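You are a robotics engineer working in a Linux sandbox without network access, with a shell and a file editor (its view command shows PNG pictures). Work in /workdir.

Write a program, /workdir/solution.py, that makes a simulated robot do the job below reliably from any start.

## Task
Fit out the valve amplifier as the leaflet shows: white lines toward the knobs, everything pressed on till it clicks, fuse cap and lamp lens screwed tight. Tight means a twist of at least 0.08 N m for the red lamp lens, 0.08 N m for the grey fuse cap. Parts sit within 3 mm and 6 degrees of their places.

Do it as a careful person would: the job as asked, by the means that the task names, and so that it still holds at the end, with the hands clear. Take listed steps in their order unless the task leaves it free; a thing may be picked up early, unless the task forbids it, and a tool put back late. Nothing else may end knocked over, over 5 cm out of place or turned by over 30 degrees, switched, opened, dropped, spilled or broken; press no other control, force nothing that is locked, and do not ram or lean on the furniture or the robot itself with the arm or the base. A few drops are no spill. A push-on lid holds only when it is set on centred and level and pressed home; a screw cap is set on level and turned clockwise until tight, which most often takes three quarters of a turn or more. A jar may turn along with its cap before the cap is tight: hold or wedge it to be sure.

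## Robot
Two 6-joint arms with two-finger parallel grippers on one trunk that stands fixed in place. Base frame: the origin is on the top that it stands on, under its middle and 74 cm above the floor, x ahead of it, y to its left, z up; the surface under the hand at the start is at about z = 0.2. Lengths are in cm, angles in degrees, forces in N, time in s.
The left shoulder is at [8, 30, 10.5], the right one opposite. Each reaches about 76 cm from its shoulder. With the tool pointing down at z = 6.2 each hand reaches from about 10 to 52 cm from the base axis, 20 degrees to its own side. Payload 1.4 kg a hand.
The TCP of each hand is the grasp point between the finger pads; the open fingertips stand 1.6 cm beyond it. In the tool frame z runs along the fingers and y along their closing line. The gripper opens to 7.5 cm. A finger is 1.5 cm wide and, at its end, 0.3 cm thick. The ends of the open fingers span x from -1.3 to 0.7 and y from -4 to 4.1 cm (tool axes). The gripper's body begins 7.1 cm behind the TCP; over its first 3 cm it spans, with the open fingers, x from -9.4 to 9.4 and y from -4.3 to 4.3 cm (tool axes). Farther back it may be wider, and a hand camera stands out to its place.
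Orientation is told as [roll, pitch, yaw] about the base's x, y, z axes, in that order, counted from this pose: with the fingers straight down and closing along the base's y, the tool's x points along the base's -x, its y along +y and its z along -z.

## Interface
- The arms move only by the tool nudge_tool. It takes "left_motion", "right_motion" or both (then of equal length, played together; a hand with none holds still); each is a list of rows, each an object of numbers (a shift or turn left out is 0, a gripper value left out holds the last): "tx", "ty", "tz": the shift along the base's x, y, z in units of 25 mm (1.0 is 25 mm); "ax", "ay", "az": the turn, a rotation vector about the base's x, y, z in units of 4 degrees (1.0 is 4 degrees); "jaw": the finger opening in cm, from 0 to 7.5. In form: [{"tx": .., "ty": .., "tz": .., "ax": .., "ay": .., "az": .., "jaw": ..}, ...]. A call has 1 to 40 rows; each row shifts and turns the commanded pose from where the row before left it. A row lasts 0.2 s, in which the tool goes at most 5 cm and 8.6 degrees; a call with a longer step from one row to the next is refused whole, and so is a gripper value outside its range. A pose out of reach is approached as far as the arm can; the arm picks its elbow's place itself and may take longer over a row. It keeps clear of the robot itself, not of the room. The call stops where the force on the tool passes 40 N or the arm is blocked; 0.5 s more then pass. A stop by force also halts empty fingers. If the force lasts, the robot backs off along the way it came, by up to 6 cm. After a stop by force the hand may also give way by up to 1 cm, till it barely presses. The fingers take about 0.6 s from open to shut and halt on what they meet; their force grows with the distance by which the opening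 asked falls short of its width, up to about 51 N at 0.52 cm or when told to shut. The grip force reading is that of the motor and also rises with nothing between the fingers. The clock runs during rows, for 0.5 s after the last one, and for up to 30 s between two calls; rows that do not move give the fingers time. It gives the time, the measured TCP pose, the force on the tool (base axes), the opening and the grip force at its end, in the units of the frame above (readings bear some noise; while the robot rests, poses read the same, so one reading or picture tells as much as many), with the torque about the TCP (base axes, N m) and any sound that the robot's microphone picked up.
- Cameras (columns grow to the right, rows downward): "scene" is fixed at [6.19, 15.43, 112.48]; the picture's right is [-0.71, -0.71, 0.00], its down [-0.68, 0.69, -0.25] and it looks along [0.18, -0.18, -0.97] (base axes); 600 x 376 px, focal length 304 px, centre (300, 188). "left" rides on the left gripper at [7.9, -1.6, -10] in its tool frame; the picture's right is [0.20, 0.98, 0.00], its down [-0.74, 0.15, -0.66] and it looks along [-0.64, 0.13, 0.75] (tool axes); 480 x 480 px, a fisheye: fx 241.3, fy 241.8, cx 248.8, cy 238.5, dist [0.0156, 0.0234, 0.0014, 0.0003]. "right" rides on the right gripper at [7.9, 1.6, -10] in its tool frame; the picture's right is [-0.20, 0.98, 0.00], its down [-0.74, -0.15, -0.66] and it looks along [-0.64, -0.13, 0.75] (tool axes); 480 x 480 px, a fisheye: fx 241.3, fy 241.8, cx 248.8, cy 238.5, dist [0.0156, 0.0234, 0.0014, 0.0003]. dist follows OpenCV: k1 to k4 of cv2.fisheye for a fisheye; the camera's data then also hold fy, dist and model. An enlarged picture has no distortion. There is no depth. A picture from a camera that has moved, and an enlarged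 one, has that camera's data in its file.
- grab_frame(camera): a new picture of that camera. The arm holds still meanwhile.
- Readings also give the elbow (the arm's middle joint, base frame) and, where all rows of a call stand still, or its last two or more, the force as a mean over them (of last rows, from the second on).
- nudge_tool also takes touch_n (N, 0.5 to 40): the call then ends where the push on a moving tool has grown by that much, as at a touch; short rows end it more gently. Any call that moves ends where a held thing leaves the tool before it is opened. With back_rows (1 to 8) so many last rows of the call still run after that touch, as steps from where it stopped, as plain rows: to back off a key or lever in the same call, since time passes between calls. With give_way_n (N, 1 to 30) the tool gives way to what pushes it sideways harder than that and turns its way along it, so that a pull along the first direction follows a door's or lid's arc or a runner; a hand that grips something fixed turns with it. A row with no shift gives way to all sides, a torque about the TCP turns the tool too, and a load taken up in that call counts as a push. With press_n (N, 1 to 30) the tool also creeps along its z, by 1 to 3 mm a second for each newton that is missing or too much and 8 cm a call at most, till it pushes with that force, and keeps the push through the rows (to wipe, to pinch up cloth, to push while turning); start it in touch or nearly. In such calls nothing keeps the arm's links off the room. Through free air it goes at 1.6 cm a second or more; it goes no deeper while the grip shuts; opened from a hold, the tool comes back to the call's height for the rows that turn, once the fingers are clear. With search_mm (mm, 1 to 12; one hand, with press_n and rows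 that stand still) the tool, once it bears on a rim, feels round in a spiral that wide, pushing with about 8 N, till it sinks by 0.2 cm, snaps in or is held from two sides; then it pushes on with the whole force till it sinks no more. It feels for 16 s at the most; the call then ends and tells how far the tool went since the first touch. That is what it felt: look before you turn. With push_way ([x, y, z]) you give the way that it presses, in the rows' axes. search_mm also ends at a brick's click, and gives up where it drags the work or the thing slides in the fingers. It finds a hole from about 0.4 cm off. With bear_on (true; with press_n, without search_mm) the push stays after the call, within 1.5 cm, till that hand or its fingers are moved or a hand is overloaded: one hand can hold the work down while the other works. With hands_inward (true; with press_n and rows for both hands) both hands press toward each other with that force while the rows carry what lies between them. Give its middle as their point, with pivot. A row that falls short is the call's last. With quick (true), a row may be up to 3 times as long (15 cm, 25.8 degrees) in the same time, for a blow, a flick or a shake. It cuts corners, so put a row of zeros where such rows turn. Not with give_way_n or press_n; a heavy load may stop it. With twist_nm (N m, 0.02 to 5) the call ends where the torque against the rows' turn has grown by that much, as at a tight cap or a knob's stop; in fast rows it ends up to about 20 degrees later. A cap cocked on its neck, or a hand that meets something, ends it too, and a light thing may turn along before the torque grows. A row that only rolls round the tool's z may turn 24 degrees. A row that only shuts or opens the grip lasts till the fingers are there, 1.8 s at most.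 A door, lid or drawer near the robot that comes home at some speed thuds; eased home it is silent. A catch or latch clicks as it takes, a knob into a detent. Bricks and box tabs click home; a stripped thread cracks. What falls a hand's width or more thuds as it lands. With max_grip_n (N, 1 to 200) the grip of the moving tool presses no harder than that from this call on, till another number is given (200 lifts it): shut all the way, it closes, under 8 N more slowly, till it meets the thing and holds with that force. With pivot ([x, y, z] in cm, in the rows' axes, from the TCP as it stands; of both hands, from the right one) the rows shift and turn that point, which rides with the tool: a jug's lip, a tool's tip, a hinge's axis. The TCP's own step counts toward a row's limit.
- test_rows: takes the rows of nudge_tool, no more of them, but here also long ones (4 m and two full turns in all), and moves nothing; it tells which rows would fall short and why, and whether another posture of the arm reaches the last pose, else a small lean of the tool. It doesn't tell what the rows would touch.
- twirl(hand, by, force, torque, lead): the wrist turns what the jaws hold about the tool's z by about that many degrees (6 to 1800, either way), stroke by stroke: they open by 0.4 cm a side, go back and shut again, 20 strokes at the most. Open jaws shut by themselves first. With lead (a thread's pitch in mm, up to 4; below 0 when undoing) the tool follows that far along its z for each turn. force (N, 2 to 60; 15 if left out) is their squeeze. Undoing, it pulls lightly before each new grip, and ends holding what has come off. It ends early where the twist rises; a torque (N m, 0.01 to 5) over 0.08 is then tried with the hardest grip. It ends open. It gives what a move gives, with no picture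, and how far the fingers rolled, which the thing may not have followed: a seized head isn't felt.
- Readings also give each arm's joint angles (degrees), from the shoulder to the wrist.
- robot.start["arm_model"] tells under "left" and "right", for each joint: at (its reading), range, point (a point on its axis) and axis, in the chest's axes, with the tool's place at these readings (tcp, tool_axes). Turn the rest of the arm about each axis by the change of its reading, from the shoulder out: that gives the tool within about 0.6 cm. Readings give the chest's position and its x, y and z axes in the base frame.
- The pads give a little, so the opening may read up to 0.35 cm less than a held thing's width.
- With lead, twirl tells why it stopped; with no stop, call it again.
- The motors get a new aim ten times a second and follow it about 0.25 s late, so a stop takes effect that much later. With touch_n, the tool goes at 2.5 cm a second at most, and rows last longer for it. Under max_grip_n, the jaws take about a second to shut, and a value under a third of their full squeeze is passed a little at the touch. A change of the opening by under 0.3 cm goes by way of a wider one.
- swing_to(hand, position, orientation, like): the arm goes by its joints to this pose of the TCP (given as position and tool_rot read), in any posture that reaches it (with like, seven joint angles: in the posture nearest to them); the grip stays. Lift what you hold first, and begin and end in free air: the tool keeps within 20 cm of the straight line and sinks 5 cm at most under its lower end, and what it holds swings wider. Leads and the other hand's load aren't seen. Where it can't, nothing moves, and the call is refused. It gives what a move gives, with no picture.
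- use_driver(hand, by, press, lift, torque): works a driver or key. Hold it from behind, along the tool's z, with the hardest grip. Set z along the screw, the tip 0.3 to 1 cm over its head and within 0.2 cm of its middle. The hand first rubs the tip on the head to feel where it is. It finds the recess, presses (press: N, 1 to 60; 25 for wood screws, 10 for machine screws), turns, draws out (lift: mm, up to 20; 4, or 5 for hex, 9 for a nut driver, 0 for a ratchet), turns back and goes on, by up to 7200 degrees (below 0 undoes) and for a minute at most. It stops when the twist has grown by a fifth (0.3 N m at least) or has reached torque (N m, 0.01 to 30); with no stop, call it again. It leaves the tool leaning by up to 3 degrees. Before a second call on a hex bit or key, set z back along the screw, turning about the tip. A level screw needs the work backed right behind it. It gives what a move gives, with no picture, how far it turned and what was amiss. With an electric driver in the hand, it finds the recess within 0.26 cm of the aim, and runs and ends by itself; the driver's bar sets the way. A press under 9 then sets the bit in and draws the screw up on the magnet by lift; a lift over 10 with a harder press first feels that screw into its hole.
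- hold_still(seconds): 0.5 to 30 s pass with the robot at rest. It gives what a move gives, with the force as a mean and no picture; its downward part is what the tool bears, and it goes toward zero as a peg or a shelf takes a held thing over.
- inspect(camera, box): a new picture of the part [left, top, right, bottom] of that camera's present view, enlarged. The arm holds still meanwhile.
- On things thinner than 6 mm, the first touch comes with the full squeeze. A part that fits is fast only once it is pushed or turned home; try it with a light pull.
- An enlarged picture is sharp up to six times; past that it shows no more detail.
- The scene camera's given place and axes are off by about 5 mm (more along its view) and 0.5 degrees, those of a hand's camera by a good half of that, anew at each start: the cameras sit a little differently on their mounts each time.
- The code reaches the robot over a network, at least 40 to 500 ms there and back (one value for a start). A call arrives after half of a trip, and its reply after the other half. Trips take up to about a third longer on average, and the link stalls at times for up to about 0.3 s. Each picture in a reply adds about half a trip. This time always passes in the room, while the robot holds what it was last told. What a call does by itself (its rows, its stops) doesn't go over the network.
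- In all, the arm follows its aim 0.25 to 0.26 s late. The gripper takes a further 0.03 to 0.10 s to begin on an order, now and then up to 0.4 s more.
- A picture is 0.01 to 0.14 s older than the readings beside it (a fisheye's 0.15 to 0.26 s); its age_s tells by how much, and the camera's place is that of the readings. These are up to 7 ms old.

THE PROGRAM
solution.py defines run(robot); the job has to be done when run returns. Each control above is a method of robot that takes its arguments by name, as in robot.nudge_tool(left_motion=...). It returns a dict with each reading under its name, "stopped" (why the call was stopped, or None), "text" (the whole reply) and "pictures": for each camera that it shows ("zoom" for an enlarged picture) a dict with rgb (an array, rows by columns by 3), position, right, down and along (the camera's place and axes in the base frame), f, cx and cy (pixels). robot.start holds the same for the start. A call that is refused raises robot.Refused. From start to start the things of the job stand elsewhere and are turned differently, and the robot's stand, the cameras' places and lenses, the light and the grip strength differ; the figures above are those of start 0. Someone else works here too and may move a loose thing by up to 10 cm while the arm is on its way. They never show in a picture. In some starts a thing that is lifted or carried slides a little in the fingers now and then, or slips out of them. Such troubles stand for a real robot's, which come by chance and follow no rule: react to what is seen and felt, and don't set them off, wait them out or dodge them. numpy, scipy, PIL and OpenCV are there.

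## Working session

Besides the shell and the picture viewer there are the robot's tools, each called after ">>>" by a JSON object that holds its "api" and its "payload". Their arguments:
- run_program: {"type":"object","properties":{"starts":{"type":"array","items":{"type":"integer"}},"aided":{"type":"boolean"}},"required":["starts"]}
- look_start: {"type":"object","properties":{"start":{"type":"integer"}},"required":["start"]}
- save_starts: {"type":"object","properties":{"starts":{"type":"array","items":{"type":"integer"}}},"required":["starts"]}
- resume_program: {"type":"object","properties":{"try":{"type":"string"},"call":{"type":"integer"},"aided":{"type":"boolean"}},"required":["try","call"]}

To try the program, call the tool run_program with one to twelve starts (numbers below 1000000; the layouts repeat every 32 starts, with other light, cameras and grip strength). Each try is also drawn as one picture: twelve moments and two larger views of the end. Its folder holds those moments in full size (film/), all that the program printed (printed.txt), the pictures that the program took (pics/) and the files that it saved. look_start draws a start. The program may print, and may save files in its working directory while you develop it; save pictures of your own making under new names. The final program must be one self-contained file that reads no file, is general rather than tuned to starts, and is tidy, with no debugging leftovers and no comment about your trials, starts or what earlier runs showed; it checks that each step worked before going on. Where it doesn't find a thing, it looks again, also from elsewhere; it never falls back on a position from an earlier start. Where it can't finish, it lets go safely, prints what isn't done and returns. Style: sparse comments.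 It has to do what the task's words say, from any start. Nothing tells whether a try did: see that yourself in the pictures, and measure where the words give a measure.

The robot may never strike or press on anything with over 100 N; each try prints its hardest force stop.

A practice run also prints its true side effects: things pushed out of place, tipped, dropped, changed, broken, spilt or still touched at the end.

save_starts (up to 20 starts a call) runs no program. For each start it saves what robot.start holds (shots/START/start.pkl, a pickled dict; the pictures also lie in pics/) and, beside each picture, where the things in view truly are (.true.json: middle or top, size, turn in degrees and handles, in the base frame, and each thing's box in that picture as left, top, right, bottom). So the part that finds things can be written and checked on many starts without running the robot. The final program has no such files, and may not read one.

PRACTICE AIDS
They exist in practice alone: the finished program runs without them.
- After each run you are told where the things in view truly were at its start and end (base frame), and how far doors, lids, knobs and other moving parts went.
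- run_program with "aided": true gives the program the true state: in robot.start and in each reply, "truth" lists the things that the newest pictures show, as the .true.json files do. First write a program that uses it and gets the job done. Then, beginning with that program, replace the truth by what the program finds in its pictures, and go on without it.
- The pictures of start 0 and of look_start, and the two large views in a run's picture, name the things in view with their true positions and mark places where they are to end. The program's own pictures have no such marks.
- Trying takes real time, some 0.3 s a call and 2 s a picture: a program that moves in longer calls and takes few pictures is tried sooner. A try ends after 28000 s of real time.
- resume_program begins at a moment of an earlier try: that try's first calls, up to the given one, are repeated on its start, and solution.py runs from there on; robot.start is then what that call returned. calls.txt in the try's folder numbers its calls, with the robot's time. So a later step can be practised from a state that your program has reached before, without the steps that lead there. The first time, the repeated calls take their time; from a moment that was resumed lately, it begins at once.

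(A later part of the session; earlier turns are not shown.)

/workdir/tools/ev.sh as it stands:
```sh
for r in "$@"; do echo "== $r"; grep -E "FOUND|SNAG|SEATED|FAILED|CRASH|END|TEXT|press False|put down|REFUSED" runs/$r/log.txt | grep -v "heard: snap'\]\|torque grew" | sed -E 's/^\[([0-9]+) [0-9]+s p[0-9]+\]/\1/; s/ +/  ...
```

>>> {"api": "run_program", "payload": {"starts": [66,68,82,81,67,69,38,75,77,64,85,73], "aided": true}}

```text
start 66: the program ran to its end; ended at 724 s after 492 calls; force stops 0; side effects: none; picture: runs/028_start66/film.png
truly, at the start (base frame, cm): white cartridge fuse middle [25.4, 20.5, 1.8], turned 90.0 degrees; blue can capacitor middle [21.6, 37.4, 1.9], turned -2.0 degrees; blue can capacitor middle [4.5, 16.5, 4.5], turned -34.0 degrees; small red valve middle [60.5, 27.0, 3.9], turned 157.0 degrees; small red valve middle [10.9, -4.4, 3.9], turned 120.0 degrees; screening can middle [13.2, -17.8, 4.3], turned 21.0 degrees; screening can middle [40.0, -23.4, 4.4], turned 80.0 degrees; big brown valve middle [34.4, 33.1, 2.0], turned 87.0 degrees; big brown valve middle [49.7, 32.6, 2.0], turned -73.0 degrees; tall black valve middle [44.6, 20.5, 5.6], turned -106.0 degrees; grey fuse cap middle [19.3, -11.5, 1.2], turned -54.0 degrees; red lamp lens middle [34.1, -22.6, 1.1], turned -179.0 degrees; big cream knob middle [41.9, -35.1, 1.2], turned -172.0 degrees; small black knob middle [51.3, -35.0, 1.1], turned -7.0 degrees; small black knob middle [49.3, -14.9, 1.2], turned 3.0 degrees; white disc clamp middle [32.0, 42.0, 1.0], turned 90.0 degrees
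truly, at the end (base frame, cm): white cartridge fuse middle [25.4, 20.5, 1.8], turned 90.0 degrees; blue can capacitor middle [21.6, 37.4, 1.9], turned -2.0 degrees; blue can capacitor middle [4.5, 16.5, 4.5], turned -34.0 degrees; small red valve middle [60.5, 27.0, 3.9], turned 157.0 degrees; small red valve middle [10.9, -4.4, 3.9], turned 120.0 degrees; screening can middle [13.2, -17.8, 4.3], turned 21.0 degrees; screening can middle [40.0, -23.4, 4.4], turned 80.0 degrees; big brown valve middle [34.4, 33.1, 2.0], turned 87.0 degrees; big brown valve middle [49.7, 32.6, 2.0], turned -73.0 degrees; tall black valve middle [44.5, 20.5, 5.6], turned -102.0 degrees; grey fuse cap middle [19.3, -11.5, 1.2], turned -54.0 degrees; red lamp lens middle [34.1, -22.6, 1.1], turned -179.0 degrees; big cream knob middle [41.9, -35.1, 1.2], turned -172.0 degrees; small black knob middle [51.3, -35.0, 1.1], turned -7.0 degrees; green plug middle [10.7, -60.3, 0.8], turned 90.0 degrees; green plug middle [10.7, -56.7, 0.8], turned 90.0 degrees

start 68: the program ran to its end; ended at 482 s after 324 calls; force stops 0; side effects: amp can1 is still touched; picture: runs/028_start68/film.png
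truly, at the start (base frame, cm): blue can capacitor middle [12.4, 10.8, 4.5], turned -63.0 degrees; blue can capacitor middle [12.7, 21.2, 4.5], turned -131.0 degrees; small red valve middle [17.8, 15.1, 3.9], turned -90.0 degrees; small red valve middle [16.9, -0.4, 3.9], turned -11.0 degrees; screening can middle [41.2, -53.0, 4.3], turned 178.0 degrees; screening can middle [20.5, -42.3, 4.4], turned 85.0 degrees; big brown valve middle [33.4, 22.9, 2.0], turned -87.0 degrees; big brown valve middle [38.2, 10.5, 6.4], turned -99.0 degrees; tall black valve middle [55.0, 21.0, 1.6], turned -70.0 degrees; grey fuse cap middle [16.1, -11.0, 1.2], turned 98.0 degrees; red lamp lens middle [46.9, -52.3, 1.0], turned 71.0 degrees; big cream knob middle [29.9, -34.0, 1.2], turned 164.0 degrees; small black knob middle [41.6, -33.9, 1.2], turned 5.0 degrees; small black knob middle [49.4, -28.3, 1.2], turned -63.0 degrees; clamp bridge middle [39.0, 34.5, 0.6], turned -93.0 degrees; front bezel middle [46.0, 34.5, 1.6], turned -88.0 degrees
truly, at the end (base frame, cm): white cartridge fuse middle [25.4, 10.5, 1.8], turned 90.0 degrees; blue can capacitor middle [14.6, -61.0, 28.8], turned 147.0 degrees; blue can capacitor middle [12.7, 21.2, 4.5], turned -131.0 degrees; small red valve middle [17.8, 15.1, 3.9], turned -90.0 degrees; small red valve middle [16.9, -0.4, 3.9], turned -11.0 degrees; screening can middle [41.2, -53.0, 4.3], turned 178.0 degrees; screening can middle [20.5, -42.3, 4.4], turned 85.0 degrees; big brown valve middle [33.4, 22.9, 2.0], turned -87.0 degrees; big brown valve middle [38.2, 10.5, 6.4], turned -99.0 degrees; tall black valve middle [55.0, 21.0, 1.6], turned -70.0 degrees; grey fuse cap middle [16.1, -11.0, 1.2], turned 98.0 degrees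; red lamp lens middle [46.9, -52.3, 1.0], turned 71.0 degrees; big cream knob middle [29.9, -34.0, 1.2], turned 164.0 degrees; small black knob middle [41.6, -33.9, 1.2], turned 5.0 degrees; small black knob middle [49.9, -29.2, 1.2], turned -49.0 degrees; blue plug middle [10.7, -59.7, 0.8], turned 90.0 degrees
While clearing away: no place to put the blue capacitor down

start 82: the program ran to its end; ended at 345 s after 205 calls; force stops 0; side effects: amp can1 is still touched; picture: runs/028_start82/film.png
truly, at the start (base frame, cm): white cartridge fuse middle [25.4, 20.5, 1.8], turned 90.0 degrees; blue can capacitor middle [11.9, 13.1, 4.5], turned -140.0 degrees; blue can capacitor middle [31.2, 34.9, 1.9], turned -164.0 degrees; small red valve middle [18.5, 0.1, 3.9], turned -23.0 degrees; small red valve middle [11.4, 19.6, 3.9], turned -174.0 degrees; screening can middle [28.6, -25.7, 4.4], turned 128.0 degrees; screening can middle [46.8, -29.0, 4.4], turned 42.0 degrees; big brown valve middle [55.2, 25.9, 2.0], turned 119.0 degrees; big brown valve middle [40.5, 34.9, 2.1], turned 98.0 degrees; tall black valve middle [53.2, 32.3, 1.6], turned -11.0 degrees; grey fuse cap middle [31.5, -42.5, 1.3], turned -38.0 degrees; big cream knob middle [50.0, -36.4, 1.2], turned -135.0 degrees; small black knob middle [37.3, -22.4, 1.2], turned 93.0 degrees; small black knob middle [40.3, -27.2, 1.2], turned 131.0 degrees; clamp bridge middle [39.0, 44.5, 0.6], turned -93.0 degrees; white disc clamp middle [32.0, 43.3, 1.0], turned 88.0 degrees
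truly, at the end (base frame, cm): white cartridge fuse middle [25.4, 20.5, 1.8], turned 90.0 degrees; blue can capacitor middle [-10.6, -60.0, 28.4], turned 4.0 degrees; blue can capacitor middle [31.2, 34.9, 1.9], turned -164.0 degrees; small red valve middle [18.5, 0.1, 3.9], turned -23.0 degrees; small red valve middle [11.4, 19.6, 3.9], turned -174.0 degrees; screening can middle [28.6, -25.7, 4.4], turned 128.0 degrees; screening can middle [46.8, -29.0, 4.4], turned 42.0 degrees; big brown valve middle [55.2, 25.9, 2.0], turned 119.0 degrees; big brown valve middle [40.5, 34.9, 2.1], turned 98.0 degrees; tall black valve middle [53.2, 32.3, 1.6], turned -11.0 degrees; grey fuse cap middle [31.5, -42.5, 1.3], turned -38.0 degrees; big cream knob middle [50.0, -36.4, 1.2], turned -135.0 degrees; small black knob middle [37.3, -22.4, 1.2], turned 93.0 degrees; small black knob middle [40.3, -27.2, 1.2], turned 131.0 degrees; grey gear middle [25.0, 51.2, 0.9], turned 90.0 degrees; white gear middle [25.0, 44.5, 0.9], turned 90.0 degrees
While clearing away: no place to put the blue capacitor down

start 81: the program ran to its end; ended at 1764 s after 1169 calls; force stops 0; side effects: none; picture: runs/028_start81/film.png
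truly, at the start (base frame, cm): white cartridge fuse middle [25.4, 15.5, 1.8], turned 90.0 degrees; blue can capacitor middle [46.6, 30.6, 1.9], turned 35.0 degrees; small red valve middle [31.8, 30.5, 4.1], turned 120.0 degrees; small red valve middle [14.2, -5.4, 3.9], turned -78.0 degrees; screening can middle [22.4, -43.3, 4.4], turned 85.0 degrees; screening can middle [51.4, -34.5, 4.4], turned 91.0 degrees; big brown valve middle [44.7, 22.0, 6.4], turned -80.0 degrees; big brown valve middle [12.9, 9.3, 2.0], turned 48.0 degrees; tall black valve middle [44.6, 15.5, 5.6], turned -106.0 degrees; red lamp lens middle [19.2, -34.7, 1.0], turned -36.0 degrees; big cream knob middle [30.0, -36.6, 1.2], turned -109.0 degrees; small black knob middle [32.3, -29.0, 1.2], turned -71.0 degrees; small black knob middle [15.4, -13.2, 1.0], turned 122.0 degrees; clamp bridge middle [38.9, 38.3, 0.6], turned -99.0 degrees; white disc clamp middle [32.0, 37.0, 1.0], turned 90.0 degrees; front bezel middle [46.4, 40.0, 1.6], turned -84.0 degrees
truly, at the end (base frame, cm): white cartridge fuse middle [28.2, -19.7, 7.9], turned 51.0 degrees; blue can capacitor middle [42.8, -10.5, 10.8], turned -91.0 degrees; blue can capacitor middle [42.8, -4.5, 10.8], turned -90.0 degrees; small red valve middle [35.8, -0.9, 10.3], turned -89.0 degrees; small red valve middle [35.8, 5.1, 10.3], turned -88.0 degrees; screening can middle [35.8, -0.9, 10.5], turned -166.0 degrees; screening can middle [35.8, 5.1, 10.5], turned 141.0 degrees; big brown valve middle [35.8, -7.3, 12.2], turned -90.0 degrees; big brown valve middle [35.8, -13.9, 12.2], turned -89.0 degrees; tall black valve middle [35.8, -20.1, 11.4], turned -88.0 degrees; red lamp lens middle [28.2, -13.7, 7.3], turned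 136.0 degrees; big cream knob middle [28.2, 4.3, 7.6], turned -60.0 degrees; small black knob middle [28.2, -7.5, 7.6], turned -177.0 degrees; green plug middle [10.7, -61.7, 0.8], turned 90.0 degrees; green plug middle [10.7, -65.3, 0.8], turned 90.0 degrees; blue test lead middle [20.1, -56.5, 0.4]

start 67: the program ran to its end; ended at 2368 s after 1674 calls; force stops 0; side effects: none; picture: runs/028_start67/film.png
truly, at the start (base frame, cm): blue can capacitor middle [38.2, 16.9, 5.0], turned -84.0 degrees; blue can capacitor middle [39.3, 24.6, 4.6], turned 31.0 degrees; small red valve middle [33.0, 24.9, 4.1], turned 31.0 degrees; small red valve middle [15.0, 15.5, 3.9], turned -95.0 degrees; screening can middle [13.1, -38.0, 4.3], turned -66.0 degrees; screening can middle [49.8, -40.5, 4.4], turned 7.0 degrees; big brown valve middle [58.9, 20.8, 2.0], turned 83.0 degrees; big brown valve middle [13.0, 6.6, 2.0], turned -4.0 degrees; tall black valve middle [53.3, 12.3, 1.7], turned 97.0 degrees; grey fuse cap middle [43.9, -39.4, 1.3], turned 149.0 degrees; red lamp lens middle [14.8, -27.9, 1.0], turned 11.0 degrees; big cream knob middle [44.3, -56.0, 1.0], turned -157.0 degrees; small black knob middle [10.5, -12.6, 1.0], turned 26.0 degrees; small black knob middle [35.0, -41.2, 1.2], turned 84.0 degrees; black test lead middle [20.1, -54.5, 0.4]; clamp bridge middle [39.0, 34.5, 0.6], turned -93.0 degrees
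truly, at the end (base frame, cm): white cartridge fuse middle [25.4, 10.5, 1.8], turned 90.0 degrees; blue can capacitor middle [42.8, -9.5, 10.8], turned -90.0 degrees; blue can capacitor middle [42.8, -15.5, 10.8], turned -90.0 degrees; small red valve middle [35.8, 0.1, 10.3], turned -91.0 degrees; small red valve middle [35.8, -5.9, 10.3], turned -89.0 degrees; screening can middle [13.1, -38.0, 4.3], turned -66.0 degrees; screening can middle [35.8, 0.1, 10.5], turned 68.0 degrees; big brown valve middle [35.8, -18.9, 12.2], turned -90.0 degrees; big brown valve middle [35.8, -12.3, 12.2], turned -91.0 degrees; tall black valve middle [35.8, -25.1, 11.4], turned -90.0 degrees; grey fuse cap middle [28.2, -24.7, 8.8], turned 145.0 degrees; red lamp lens middle [28.2, -18.7, 7.3], turned -38.0 degrees; big cream knob middle [28.2, -0.7, 7.6], turned -107.0 degrees; small black knob middle [54.8, 25.4, 1.0], turned 116.0 degrees; small black knob middle [28.2, -6.9, 7.6], turned 142.0 degrees; black spindle hub middle [26.5, 66.5, 0.8], turned 90.0 degrees

start 69: the program ran to its end; ended at 2588 s after 1829 calls; force stops 0; side effects: none; picture: runs/028_start69/film.png
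truly, at the start (base frame, cm): white cartridge fuse middle [25.4, 25.5, 1.8], turned 90.0 degrees; blue can capacitor middle [33.3, 42.9, 1.9], turned 176.0 degrees; blue can capacitor middle [17.7, -2.1, 4.5], turned -45.0 degrees; small red valve middle [15.8, 9.9, 3.9], turned 29.0 degrees; small red valve middle [9.8, 14.3, 3.9], turned 24.0 degrees; screening can middle [57.4, -25.0, 4.3], turned 87.0 degrees; screening can middle [9.3, -10.2, 4.3], turned -156.0 degrees; big brown valve middle [50.5, 37.1, 2.0], turned -122.0 degrees; big brown valve middle [44.0, 46.2, 2.1], turned 158.0 degrees; tall black valve middle [27.3, 40.3, 1.8], turned -48.0 degrees; grey fuse cap middle [22.6, -22.9, 1.3], turned 72.0 degrees; red lamp lens middle [34.6, -32.0, 1.1], turned 145.0 degrees; big cream knob middle [40.6, -24.8, 1.2], turned -44.0 degrees; small black knob middle [11.4, -15.5, 1.0], turned 176.0 degrees; small black knob middle [32.0, -20.3, 1.2], turned 74.0 degrees; white gear middle [25.0, 49.5, 0.9], turned 90.0 degrees
truly, at the end (base frame, cm): white cartridge fuse middle [28.2, -9.6, 7.9], turned 10.0 degrees; blue can capacitor middle [42.8, -0.5, 10.8], turned -90.0 degrees; blue can capacitor middle [42.8, 5.5, 10.8], turned -89.0 degrees; small red valve middle [35.8, 15.1, 10.3], turned -89.0 degrees; small red valve middle [35.8, 9.1, 10.3], turned -90.0 degrees; screening can middle [35.8, 9.1, 10.5], turned 97.0 degrees; screening can middle [35.8, 15.1, 10.5], turned -95.0 degrees; big brown valve middle [35.8, 2.7, 12.2], turned -90.0 degrees; big brown valve middle [44.0, 46.2, 2.1], turned 158.0 degrees; tall black valve middle [35.8, -10.1, 11.4], turned -91.0 degrees; grey fuse cap middle [28.2, -9.7, 8.8], turned 82.0 degrees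; red lamp lens middle [28.2, -3.7, 7.3], turned -158.0 degrees; big cream knob middle [28.2, 14.3, 7.6], turned 7.0 degrees; small black knob middle [54.7, 40.4, 1.0], turned -65.0 degrees; small black knob middle [28.2, 8.1, 7.6], turned 134.0 degrees; test supply middle [25.0, -62.8, 3.0], turned -90.0 degrees

start 38: the program ran to its end; ended at 2159 s after 1329 calls; force stops 0; side effects: none; picture: runs/028_start38/film.png
truly, at the start (base frame, cm): blue can capacitor middle [16.6, -13.6, 4.5], turned -25.0 degrees; blue can capacitor middle [5.6, -11.7, 4.5], turned -108.0 degrees; small red valve middle [30.9, 12.5, 3.9], turned 59.0 degrees; small red valve middle [12.8, 0.1, 3.9], turned -5.0 degrees; screening can middle [29.5, -63.3, 4.4], turned 117.0 degrees; screening can middle [57.2, -60.1, 4.3], turned 11.0 degrees; big brown valve middle [44.6, 6.9, 6.4], turned -78.0 degrees; big brown valve middle [54.2, 9.2, 2.0], turned -45.0 degrees; tall black valve middle [44.1, 12.9, 1.6], turned 89.0 degrees; grey fuse cap middle [48.7, -50.2, 1.3], turned 13.0 degrees; red lamp lens middle [13.0, -54.5, 1.0], turned -13.0 degrees; big cream knob middle [36.1, -52.3, 1.2], turned 72.0 degrees; small black knob middle [13.1, -23.9, 1.0], turned 84.0 degrees; small black knob middle [14.3, -35.2, 1.0], turned -118.0 degrees; clamp bridge middle [39.0, 24.5, 0.6], turned -93.0 degrees; black test lead middle [20.1, -64.5, 0.4]
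truly, at the end (base frame, cm): white cartridge fuse middle [28.1, -35.0, 7.9], turned -19.0 degrees; blue can capacitor middle [43.1, -20.1, 10.8], turned -92.0 degrees; blue can capacitor middle [42.9, -26.1, 10.8], turned -91.0 degrees; small red valve middle [36.3, -10.4, 10.3], turned -93.0 degrees; small red valve middle [36.2, -16.4, 10.3], turned -91.0 degrees; screening can middle [36.3, -10.4, 10.5], turned -153.0 degrees; screening can middle [36.2, -16.4, 10.5], turned 71.0 degrees; big brown valve middle [36.0, -22.8, 12.2], turned -91.0 degrees; big brown valve middle [35.9, -29.4, 12.2], turned -91.0 degrees; tall black valve middle [35.7, -35.6, 11.4], turned -92.0 degrees; grey fuse cap middle [28.2, -35.0, 8.8], turned -20.0 degrees; red lamp lens middle [28.3, -29.0, 7.3], turned -58.0 degrees; big cream knob middle [28.7, -11.0, 7.6], turned 142.0 degrees; small black knob middle [13.1, -23.9, 1.0], turned 84.0 degrees; small black knob middle [14.3, -35.2, 1.0], turned -118.0 degrees; black plug middle [10.7, -62.7, 0.8], turned 90.0 degrees

start 75: the program ran to its end; ended at 1738 s after 1047 calls; force stops 0; side effects: none; picture: runs/028_start75/film.png
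truly, at the start (base frame, cm): blue can capacitor middle [20.6, 19.6, 4.6], turned 89.0 degrees; blue can capacitor middle [17.3, -7.3, 4.5], turned -130.0 degrees; small red valve middle [35.7, 29.3, 4.1], turned 5.0 degrees; small red valve middle [54.8, 22.8, 3.9], turned -71.0 degrees; screening can middle [41.9, -40.8, 4.4], turned 133.0 degrees; big brown valve middle [43.6, 27.8, 2.0], turned 89.0 degrees; big brown valve middle [15.4, 28.4, 2.0], turned -12.0 degrees; tall black valve middle [9.5, 12.6, 1.6], turned 128.0 degrees; grey fuse cap middle [40.2, -32.8, 1.3], turned -48.0 degrees; red lamp lens middle [34.1, -41.8, 1.1], turned -45.0 degrees; big cream knob middle [34.3, -27.4, 1.2], turned 174.0 degrees; small black knob middle [57.7, -43.9, 1.0], turned 142.0 degrees; small black knob middle [32.9, -34.7, 1.2], turned 5.0 degrees; clamp bridge middle [39.0, 39.5, 0.6], turned -93.0 degrees; white disc clamp middle [32.0, 37.0, 1.0], turned 90.0 degrees; front bezel middle [46.0, 39.5, 1.6], turned -88.0 degrees
truly, at the end (base frame, cm): white cartridge fuse middle [28.2, -19.7, 7.9], turned 37.0 degrees; blue can capacitor middle [42.8, -4.5, 10.8], turned -90.0 degrees; blue can capacitor middle [42.8, -10.5, 10.8], turned -90.0 degrees; screening can middle [35.8, -0.9, 10.5], turned 174.0 degrees; screening can middle [35.8, 5.1, 10.5], turned -158.0 degrees; big brown valve middle [35.8, -7.3, 12.2], turned -90.0 degrees; big brown valve middle [35.8, -13.9, 12.2], turned -89.0 degrees; tall black valve middle [35.8, -20.1, 11.4], turned -90.0 degrees; grey fuse cap middle [28.2, -19.7, 8.8], turned -42.0 degrees; red lamp lens middle [28.2, -13.7, 7.3], turned 53.0 degrees; big cream knob middle [28.2, 4.3, 7.6], turned -26.0 degrees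; small black knob middle [28.2, -7.5, 7.6], turned 161.0 degrees; small black knob middle [28.2, -1.9, 7.6], turned 85.0 degrees; green plug middle [10.7, -65.3, 0.8], turned 90.0 degrees; green test lead middle [20.1, -63.5, 0.4]; blue test lead middle [20.1, -56.5, 0.4]

start 77: the program ran to its end; ended at 2454 s after 1158 calls; force stops 0; side effects: none; picture: runs/028_start77/film.png
truly, at the start (base frame, cm): blue can capacitor middle [11.7, 8.1, 4.5], turned 120.0 degrees; blue can capacitor middle [31.8, 0.5, 5.0], turned -72.0 degrees; small red valve middle [42.7, 14.1, 1.6], turned 165.0 degrees; small red valve middle [38.0, 15.3, 1.7], turned -159.0 degrees; screening can middle [35.3, -63.2, 4.4], turned 175.0 degrees; screening can middle [40.5, -42.3, 4.4], turned 77.0 degrees; big brown valve middle [50.4, 14.6, 2.0], turned -71.0 degrees; big brown valve middle [54.5, 3.7, 2.0], turned -105.0 degrees; tall black valve middle [44.6, 0.5, 5.6], turned -106.0 degrees; grey fuse cap middle [38.4, -50.6, 1.3], turned -46.0 degrees; red lamp lens middle [26.7, -48.7, 1.1], turned 112.0 degrees; big cream knob middle [17.5, -37.1, 1.0], turned 107.0 degrees; small black knob middle [49.8, -60.0, 1.0], turned 103.0 degrees; small black knob middle [18.3, -51.4, 1.0], turned 176.0 degrees; clamp bridge middle [38.0, 25.9, 0.6], turned -89.0 degrees; front bezel middle [46.0, 24.5, 1.6], turned -88.0 degrees
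truly, at the end (base frame, cm): white cartridge fuse middle [28.2, -34.7, 7.9], turned 2.0 degrees; blue can capacitor middle [42.8, -19.5, 10.8], turned -91.0 degrees; blue can capacitor middle [42.8, -25.5, 10.8], turned -91.0 degrees; small red valve middle [35.8, -15.9, 10.3], turned -92.0 degrees; small red valve middle [35.8, -9.9, 10.3], turned -90.0 degrees; screening can middle [35.8, -9.9, 10.5], turned -105.0 degrees; screening can middle [35.8, -15.9, 10.5], turned 58.0 degrees; big brown valve middle [35.8, -28.9, 12.2], turned -90.0 degrees; big brown valve middle [35.8, -22.3, 12.2], turned -90.0 degrees; tall black valve middle [35.8, -35.1, 11.4], turned -88.0 degrees; grey fuse cap middle [28.2, -34.7, 8.8], turned -46.0 degrees; red lamp lens middle [28.2, -28.7, 7.3], turned -179.0 degrees; big cream knob middle [28.2, -10.7, 7.6], turned -22.0 degrees; small black knob middle [28.2, -22.5, 7.6], turned 131.0 degrees; small black knob middle [28.2, -16.9, 7.6], turned -86.0 degrees; black plug middle [10.7, -62.7, 0.8], turned 90.0 degrees

start 64: the program ran to its end; ended at 64 s after 56 calls; force stops 0; side effects: none; picture: runs/028_start64/film.png
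truly, at the start (base frame, cm): blue can capacitor middle [38.2, 21.9, 5.0], turned -84.0 degrees; blue can capacitor middle [51.7, 32.7, 4.5], turned 86.0 degrees; small red valve middle [6.1, 15.2, 3.9], turned -58.0 degrees; small red valve middle [51.8, 17.1, 3.9], turned 12.0 degrees; screening can middle [30.7, -36.5, 4.4], turned -101.0 degrees; screening can middle [33.2, -43.3, 4.4], turned 143.0 degrees; big brown valve middle [39.1, 29.9, 2.1], turned 94.0 degrees; big brown valve middle [55.9, 23.9, 2.0], turned 92.0 degrees; tall black valve middle [44.6, 15.5, 5.6], turned -106.0 degrees; grey fuse cap middle [47.2, -32.2, 1.3], turned -137.0 degrees; red lamp lens middle [19.3, -16.1, 1.0], turned -24.0 degrees; big cream knob middle [40.5, -40.6, 1.2], turned 43.0 degrees; small black knob middle [23.6, -28.0, 1.2], turned -17.0 degrees; small black knob middle [41.6, -31.0, 1.2], turned 4.0 degrees; clamp bridge middle [39.0, 39.5, 0.6], turned -93.0 degrees; white disc clamp middle [32.0, 37.0, 1.0], turned 90.0 degrees
truly, at the end (base frame, cm): blue can capacitor middle [38.2, 21.9, 5.0], turned -84.0 degrees; blue can capacitor middle [51.7, 32.7, 4.5], turned 86.0 degrees; small red valve middle [6.1, 15.2, 3.9], turned -58.0 degrees; small red valve middle [51.8, 17.1, 3.9], turned 12.0 degrees; screening can middle [30.7, -36.5, 4.4], turned -101.0 degrees; screening can middle [33.2, -43.3, 4.4], turned 143.0 degrees; big brown valve middle [39.1, 29.9, 2.1], turned 94.0 degrees; big brown valve middle [55.9, 23.9, 2.0], turned 92.0 degrees; tall black valve middle [44.6, 15.5, 5.6], turned -106.0 degrees; grey fuse cap middle [47.2, -32.2, 1.3], turned -137.0 degrees; red lamp lens middle [19.3, -16.1, 1.0], turned -24.0 degrees;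 big cream knob middle [40.5, -40.6, 1.2], turned 43.0 degrees; small black knob middle [23.6, -28.0, 1.2], turned -17.0 degrees; small black knob middle [41.6, -31.0, 1.2], turned 4.0 degrees; green plug middle [10.7, -61.7, 0.8], turned 90.0 degrees; blue plug middle [10.7, -58.3, 0.8], turned 90.0 degrees

start 85: the program ran to its end; ended at 1916 s after 1242 calls; force stops 0; side effects: none; picture: runs/028_start85/film.png
truly, at the start (base frame, cm): white cartridge fuse middle [25.4, 15.5, 1.8], turned 90.0 degrees; blue can capacitor middle [17.9, 26.5, 4.5], turned -140.0 degrees; blue can capacitor middle [62.3, 28.2, 4.5], turned 90.0 degrees; small red valve middle [15.2, 11.5, 1.5], turned -93.0 degrees; small red valve middle [7.0, 9.1, 1.5], turned -11.0 degrees; screening can middle [15.0, -23.5, 4.3], turned -78.0 degrees; screening can middle [33.6, -31.0, 4.4], turned -155.0 degrees; big brown valve middle [44.6, 21.9, 6.4], turned -78.0 degrees; big brown valve middle [52.6, 19.4, 2.3], turned 120.0 degrees; tall black valve middle [15.3, 3.6, 1.6], turned 14.0 degrees; grey fuse cap middle [20.2, -15.7, 1.3], turned -118.0 degrees; red lamp lens middle [25.6, -32.2, 1.1], turned 62.0 degrees; big cream knob middle [43.6, -35.0, 1.2], turned -31.0 degrees; small black knob middle [22.0, -37.8, 1.2], turned -103.0 degrees; small black knob middle [26.3, -26.7, 1.2], turned 94.0 degrees; clamp bridge middle [39.0, 39.5, 0.6], turned -93.0 degrees
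truly, at the end (base frame, cm): white cartridge fuse middle [28.1, -19.7, 7.9], turned 61.0 degrees; blue can capacitor middle [42.8, -10.5, 10.8], turned -91.0 degrees; blue can capacitor middle [42.8, -4.5, 10.8], turned -90.0 degrees; small red valve middle [35.8, 5.1, 10.3], turned -89.0 degrees; small red valve middle [35.8, -0.9, 10.3], turned -87.0 degrees; screening can middle [35.8, -0.9, 10.5], turned -8.0 degrees; screening can middle [35.8, 5.1, 10.5], turned -85.0 degrees; big brown valve middle [35.8, -7.3, 12.2], turned -89.0 degrees; big brown valve middle [35.8, -13.9, 12.2], turned -89.0 degrees; tall black valve middle [35.8, -20.1, 11.4], turned -91.0 degrees; grey fuse cap middle [28.2, -19.7, 8.8], turned -114.0 degrees; red lamp lens middle [28.2, -13.7, 7.3], turned -167.0 degrees; big cream knob middle [28.2, 4.3, 7.6], turned -2.0 degrees; small black knob middle [28.2, -1.9, 7.6], turned 56.0 degrees; small black knob middle [28.2, -7.5, 7.6], turned -97.0 degrees; blue plug middle [10.7, -58.3, 0.8], turned 90.0 degrees

start 73: the program ran to its end; ended at 1648 s after 1041 calls; force stops 0; side effects: none; picture: runs/028_start73/film.png
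truly, at the start (base frame, cm): blue can capacitor middle [12.2, 0.6, 4.5], turned -13.0 degrees; blue can capacitor middle [31.8, 0.5, 5.0], turned -72.0 degrees; small red valve middle [25.6, 7.0, 4.5], turned -135.0 degrees; small red valve middle [11.0, -5.6, 3.9], turned 107.0 degrees; screening can middle [17.1, -32.7, 4.3], turned 0.0 degrees; screening can middle [40.5, -63.5, 4.3], turned -122.0 degrees; big brown valve middle [38.4, 12.4, 2.0], turned 102.0 degrees; big brown valve middle [59.9, 11.0, 2.0], turned -2.0 degrees; tall black valve middle [15.4, -21.6, 1.6], turned -160.0 degrees; grey fuse cap middle [41.0, -53.0, 1.3], turned 88.0 degrees; red lamp lens middle [27.0, -53.4, 1.1], turned -167.0 degrees; big cream knob middle [34.0, -50.7, 1.2], turned -144.0 degrees; small black knob middle [43.9, -48.2, 1.2], turned -143.0 degrees; small black knob middle [38.5, -43.9, 1.2], turned 168.0 degrees; black test lead middle [20.1, -64.5, 0.4]; clamp bridge middle [39.0, 24.5, 0.6], turned -93.0 degrees
truly, at the end (base frame, cm): blue can capacitor middle [42.8, -25.5, 10.8], turned -90.0 degrees; blue can capacitor middle [42.8, -19.5, 10.8], turned -90.0 degrees; small red valve middle [35.8, -15.9, 10.3], turned -92.0 degrees; screening can middle [35.8, -15.9, 10.5], turned -21.0 degrees; screening can middle [35.8, -9.9, 10.5], turned -41.0 degrees; big brown valve middle [35.8, -22.3, 12.2], turned -90.0 degrees; big brown valve middle [35.8, -28.9, 12.2], turned -90.0 degrees; tall black valve middle [35.8, -35.1, 11.4], turned -91.0 degrees; grey fuse cap middle [28.2, -34.7, 8.8], turned 88.0 degrees; red lamp lens middle [28.2, -28.7, 7.3], turned -69.0 degrees; big cream knob middle [28.2, -10.7, 7.6], turned -95.0 degrees; small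 black knob middle [28.2, -16.9, 7.6], turned -104.0 degrees; small black knob middle [28.2, -22.5, 7.6], turned -91.0 degrees; black plug middle [10.7, -62.7, 0.8], turned 90.0 degrees; black plug middle [10.7, -66.3, 0.8], turned 90.0 degrees; black test lead middle [20.1, -64.5, 0.4]
```

```bash
cd /workdir; N=16 W=170 sh tools/ev.sh 028_start{64,81,67,69,38,75,77,85,73}
```

```text
== 028_start64
54 CRASH Snag('the chassis is not to be seen') run:2362 prepare:2175
56 END ['C', 'C', 'r', 'r', 'can', 'can', 'B', 'B', 'T', 'f', 'lens', 'cap', 'K', 'k', 'k'] cpu2 real120
== 028_start81
144 FOUND cap?
168 FOUND cap?
222 FOUND cap?
285 put down C[-17.4 26.1 1.7]L-88
473 press False dip:1.0 2:1.08 3:1.07 4:1.04 4:1.04
489 press False dip:0.99 2:1.06 3:1.03 4:0.71 4:0.49
567 press False dip:6.30 2:1.26 3:1.25 4:1.24 6:1.22 8:1.18 10:1.14 12:1.04 14:0.97
873 SEATED lens [.0 .0 .0] yaw tilt 0 fitted False
983 FOUND cap?
1035 FOUND cap?
1086 FOUND cap?
1086 FAILED 11 no grey fuse cap is to be seen
1139 SEATED k [.0 -.1 .0] yaw tilt 0 fitted True
1169 END ['cap'] cpu85 real2375
== 028_start67
101 FOUND
280  None ["right hand : row 9 (row 9: the arm would meet the robot's body; short by 0.8 cm and 1.0 degrees)"]
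280 SNAG the right arm was stopped on its way @ persist:2148 <lambda>:2371 fit:2157 fetch:2087 pick:1841 reach:1461 go:1313 travel:783
285  None ["right hand : row 9 (row 9: the arm would meet the robot's body; short by 1.1 cm and 2.0 degrees)"]
285 SNAG the right arm was stopped on its way @ persist:2148 <lambda>:2371 fit:2157 fetch:2087 pick:1841 reach:1461 go:1313 travel:783
289  None ["right hand : row 9 (row 9: the arm would meet the robot's body; short by 1.2 cm and 2.0 degrees)"]
289 SNAG the right arm was stopped on its way @ persist:2148 <lambda>:2371 fit:2157 fetch:2087 pick:1841 reach:1461 go:1313 travel:783
293  None ["right hand : row 9 (row 9: the arm would meet the robot's body; short by 1.4 cm and 2.0 degrees)"]
293 SNAG the right arm was stopped on its way @ persist:2148 <lambda>:2371 fit:2157 fetch:2087 pick:1841 reach:1461 go:1313 travel:783
297  None ["right hand : row 9 (row 9: the arm would meet the robot's body; short by 1.3 cm and 2.0 degrees)"]
297 SNAG the right arm was stopped on its way @ persist:2148 <lambda>:2371 fit:2157 fetch:2087 pick:1841 reach:1461 go:1313 travel:783
297 FAILED 5 dev cap
320 put down B[-21.1 20.2 1.9]L29
374 put down B[-25.2 24.5 1.9]L-30
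471 put down T[-25.4 22.3 1.6]L-29
562 SNAG the fuse is not where it was @ persist:2148 <lambda>:2371 fit:2157 fetch:2087 pick:1847
== 028_start69
112 FOUND B?
141 FOUND B?
184 FOUND B?
242 put down C[-17.3 37.9 1.9]L90
580 FOUND B?
628 FOUND B?
681 FOUND B?
681 FAILED 7 no big brown valve is to be seen
701 put down T[-25.0 8.5 1.5]L-58
774 SEATED f [.0 .1 .0] yaw tilt 0 fitted True
806 SEATED lens [.0 .0 .0] yaw tilt 0 fitted False
899 SEATED cap [.0 .0 .0] yaw tilt 0 fitted False
1000 SEATED k [.0 -.1 .0] yaw tilt 0 fitted True
1060 press False dip:0.95 2:1.13 3:1.04 4:1.04 6:0.99
1101 press False dip:0.99 2:1.10 3:1.08 4:1.07 6:1.04
1142 press False dip:0.98 2:1.05 3:1.02 4:1.01 6:1.01
== 028_start38
111 FOUND r[-22.9 22.6 4.0]0.0 ERR[-.7 .0 .1] r[-5.1 35.4 4.0]0.0 ERR[-1.0 .4 .1] can[23.0 -36.8 4.4]0.0 ERR[.8 .8 .1] B[8.9 30.0 6.4]0.0 ERR[-.7 .6 .0] B[18.4 32.8 2.0]L
141 SEATED C [.3 -.6 .0] yaw -2.0 tilt 0 fitted True
182 SEATED C [.1 -.6 .0] yaw -1.0 tilt 0 fitted True
223 SEATED r [.5 -.5 .0] yaw -3.0 tilt 0 fitted True
254 SEATED r [.4 -.5 .0] yaw -1.0 tilt 0 fitted True
286 SEATED can [.5 -.5 .0] yaw tilt 0 fitted True
320 SEATED can [.4 -.5 .0] yaw tilt 0 fitted True
354 SEATED B [.2 -.5 .0] yaw -1.0 tilt 0 fitted True
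428 press False dip:0.96 2:0.94 3:0.93 4:0.93 4:0.93
486 press False dip:0.89 2:0.96 3:0.93 4:0.87 4:0.87
545 press False dip:1.33 2:1.32 3:1.33 4:1.29 4:1.29
575 press False dip:1.06 2:1.10 3:1.07 4:0.99 4:0.99
577 SNAG the big brown valve does not go on @ persist:2148 <lambda>:2371 fit:2159 insert:2018
607 press False dip:1.01 2:1.02 3:1.0 4:0.96 4:0.95
638 put down B[-21.2 14.7 3.0]L61
759 press False dip:1.29 2:1.34 3:1.33 4:1.30 6:1.29
== 028_start75
125 FOUND
387 put down B[-25.1 .3 2.0]L0
425 SNAG the big brown valve is not where it was @ persist:2148 <lambda>:2371 fit:2157 fetch:2087 pick:1847
442 FOUND
518  None ["left hand : row 1 (row 1: the arm would meet the robot's body; short by 0.4 cm and 1.0 degrees)"]
518 SNAG the left arm was stopped @ persist:2148 <lambda>:2371 fit:2157 fetch:2087 pick:1853 home_in:834 pulse:816
531  None ["left hand : row 1 (row 1: the arm would meet the robot's body; short by 1.3 cm and 4.0 degrees)"]
531 SNAG the left arm was stopped @ persist:2148 <lambda>:2371 fit:2157 fetch:2087 pick:1853 home_in:834 pulse:816
797 SEATED lens [.0 .0 .0] yaw tilt 0 fitted False
904 SEATED cap [.0 .0 .0] yaw tilt 0 fitted False
1010 SEATED k [.0 -.1 .0] yaw tilt 0 fitted True
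1047 END [] cpu71 real2411
== 028_start77
120 FOUND r[3.3 41.0 1.7]L840.0 ERR[.3 3.2 .0] B?
136 FOUND B?
174 FOUND B?
279 SNAG the small red valve is not where it was @ persist:2148 <lambda>:2371 fit:2157 fetch:2087 pick:1857
303 FOUND B?
336 put down r[-25.4 30.1 1.6]L0
390 put down r[-21.2 32.3 1.4]L-30
632 FOUND
652 put down B[-21.1 32.3 2.0]L-29
784 press False dip:1.56 2:1.32 3:0.99 4:0.68 4:0.37
807 SNAG the red lamp lens is not where it was @ persist:2148 <lambda>:2371 fit:2157 fetch:2087 pick:1847
819 FOUND
863 SEATED lens [.0 .0 .0] yaw tilt 0 fitted False
1026 SEATED cap [.0 .0 .0] yaw tilt 0 fitted False
1089  None ['left hand : row 28 (row 28: the arm would meet the other arm; short by 1.6 cm and 4.0 degrees)']
1089 SNAG the left arm was stopped on its way @ persist:2148 <lambda>:2371 fit:2159 insert:2010 offer:1972 aimed_views:1931 go:1313 travel:783
== 028_start85
112 FOUND
189  None ['right hand : row 11 (row 11: the arm would meet the other arm; short by 3.4 cm and 4.0 degrees)']
189 SNAG the right arm was stopped on its way @ persist:2148 <lambda>:2371 fit:2157 fetch:2083 study:1772 close_up:1705 reach:1461 go:1313 travel:783
233 press False dip:1.06 2:1.08 3:1.07 4:1.06 4:1.05
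248 press False dip:1.06 2:1.12 3:1.11 4:1.10 4:1.10
262 press False dip:1.04 2:1.11 3:1.09 4:1.08 4:1.08
277 press False dip:1.06 2:1.10 3:1.10 4:1.10 4:1.10
279 SNAG the blue capacitor does not go on @ persist:2148 <lambda>:2371 fit:2159 insert:2018
292 press False dip:1.07 2:1.11 3:1.10 4:1.10 4:1.09
375 press False dip:1.03 2:0.99 3:0.99 4:0.96 4:0.94
399 press False dip:1.08 2:1.04 3:1.01 4:1.02 4:1.01
416 press False dip:1.04 2:1.03 3:1.02 4:0.99 4:0.99
433 press False dip:1.06 2:1.05 3:1.04 4:1.0 4:1.0
435 SNAG the small red valve does not go on @ persist:2148 <lambda>:2371 fit:2159 insert:2018
452 press False dip:0.97 2:1.01 3:0.96 4:0.92 4:0.91
470 press False dip:1.04 2:1.03 3:1.02 4:0.99 4:0.99
== 028_start73
105 FOUND
285 put down can[-21.2 19.6 4.7]
408 put down B[-21.2 32.4 1.9]L29
694 SEATED lens [.0 .0 .0] yaw tilt 0 fitted False
881 SEATED cap [.0 .0 .0] yaw tilt 0 fitted False
1001 SNAG the small black knob is not where it was @ persist:2148 <lambda>:2371 fit:2157 fetch:2087 pick:1847
1013 FOUND
1041 END [] cpu59 real2364
```

```bash
cd /workdir && cat tools/mont.py; ls runs/028_start64/pics | grep png | head -30 | tr '\n' ' '; cat runs/028_start64/log.txt | cut -c1-200; python3 - <<'EOF'
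import cv2,glob,numpy as np
F=sorted(glob.glob('/workdir/runs/028_start64/pics/*scene.png'))[1:2]+sorted(glob.glob('/workdir/runs/028_start64/pics/*zoom.png'))[:3]
I=[cv2.resize(cv2.imread(f),(600,376)) for f in F];cv2.imwrite('/tmp/m.png',np.vstack([np.hstack(I[:2]),np.hstack(I[2:])]))
EOF
```

```text
import sys
from PIL import Image, ImageDraw
def mont(files,out,cols=3,scale=1.0,label=True):
    ims=[Image.open(f).convert('RGB') if isinstance(f,str) else Image.fromarray(f) for f in files]
    if scale!=1: ims=[i.resize((int(i.width*scale),int(i.height*scale)),Image.LANCZOS) for i in ims]
    w=max(i.width for i in ims);h=max(i.height for i in ims)
    rows=(len(ims)+cols-1)//cols
    W=Image.new('RGB',(w*min(cols,len(ims)),h*rows))
    for k,i in enumerate(ims):
        if label and isinstance(files[k],str): ImageDraw.Draw(i).text((2,2),'/'.join(files[k].split('/')[-3:]).replace('pics/',''),fill=(255,255,0))
        W.paste(i,((k%cols)*w,(k//cols)*h))
    W.save(out)
if __name__=='__main__':
    mont(sys.argv[4:],sys.argv[1],int(sys.argv[2]),float(sys.argv[3]))
000_left.png 000_right.png 000_scene.png 007_scene.png 008_zoom.png 009_zoom.png 010_zoom.png 011_zoom.png 012_zoom.png 013_zoom.png 014_zoom.png 015_zoom.png 017_zoom.png 018_zoom.png 022_scene.png 023_zoom.png 024_zoom.png 025_zoom.png 026_zoom.png 027_zoom.png 028_zoom.png 029_zoom.png 030_zoom.png 031_zoom.png 033_zoom.png 037_scene.png 038_zoom.png 039_zoom.png 040_zoom.png 041_zoom.png [54 53s p44] CRASH Snag('the chassis is not to be seen') run:2362 prepare:2175
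[56 63s p44] END ['C', 'C', 'r', 'r', 'can', 'can', 'B', 'B', 'T', 'f', 'lens', 'cap', 'K', 'k', 'k'] cpu2 real120
```

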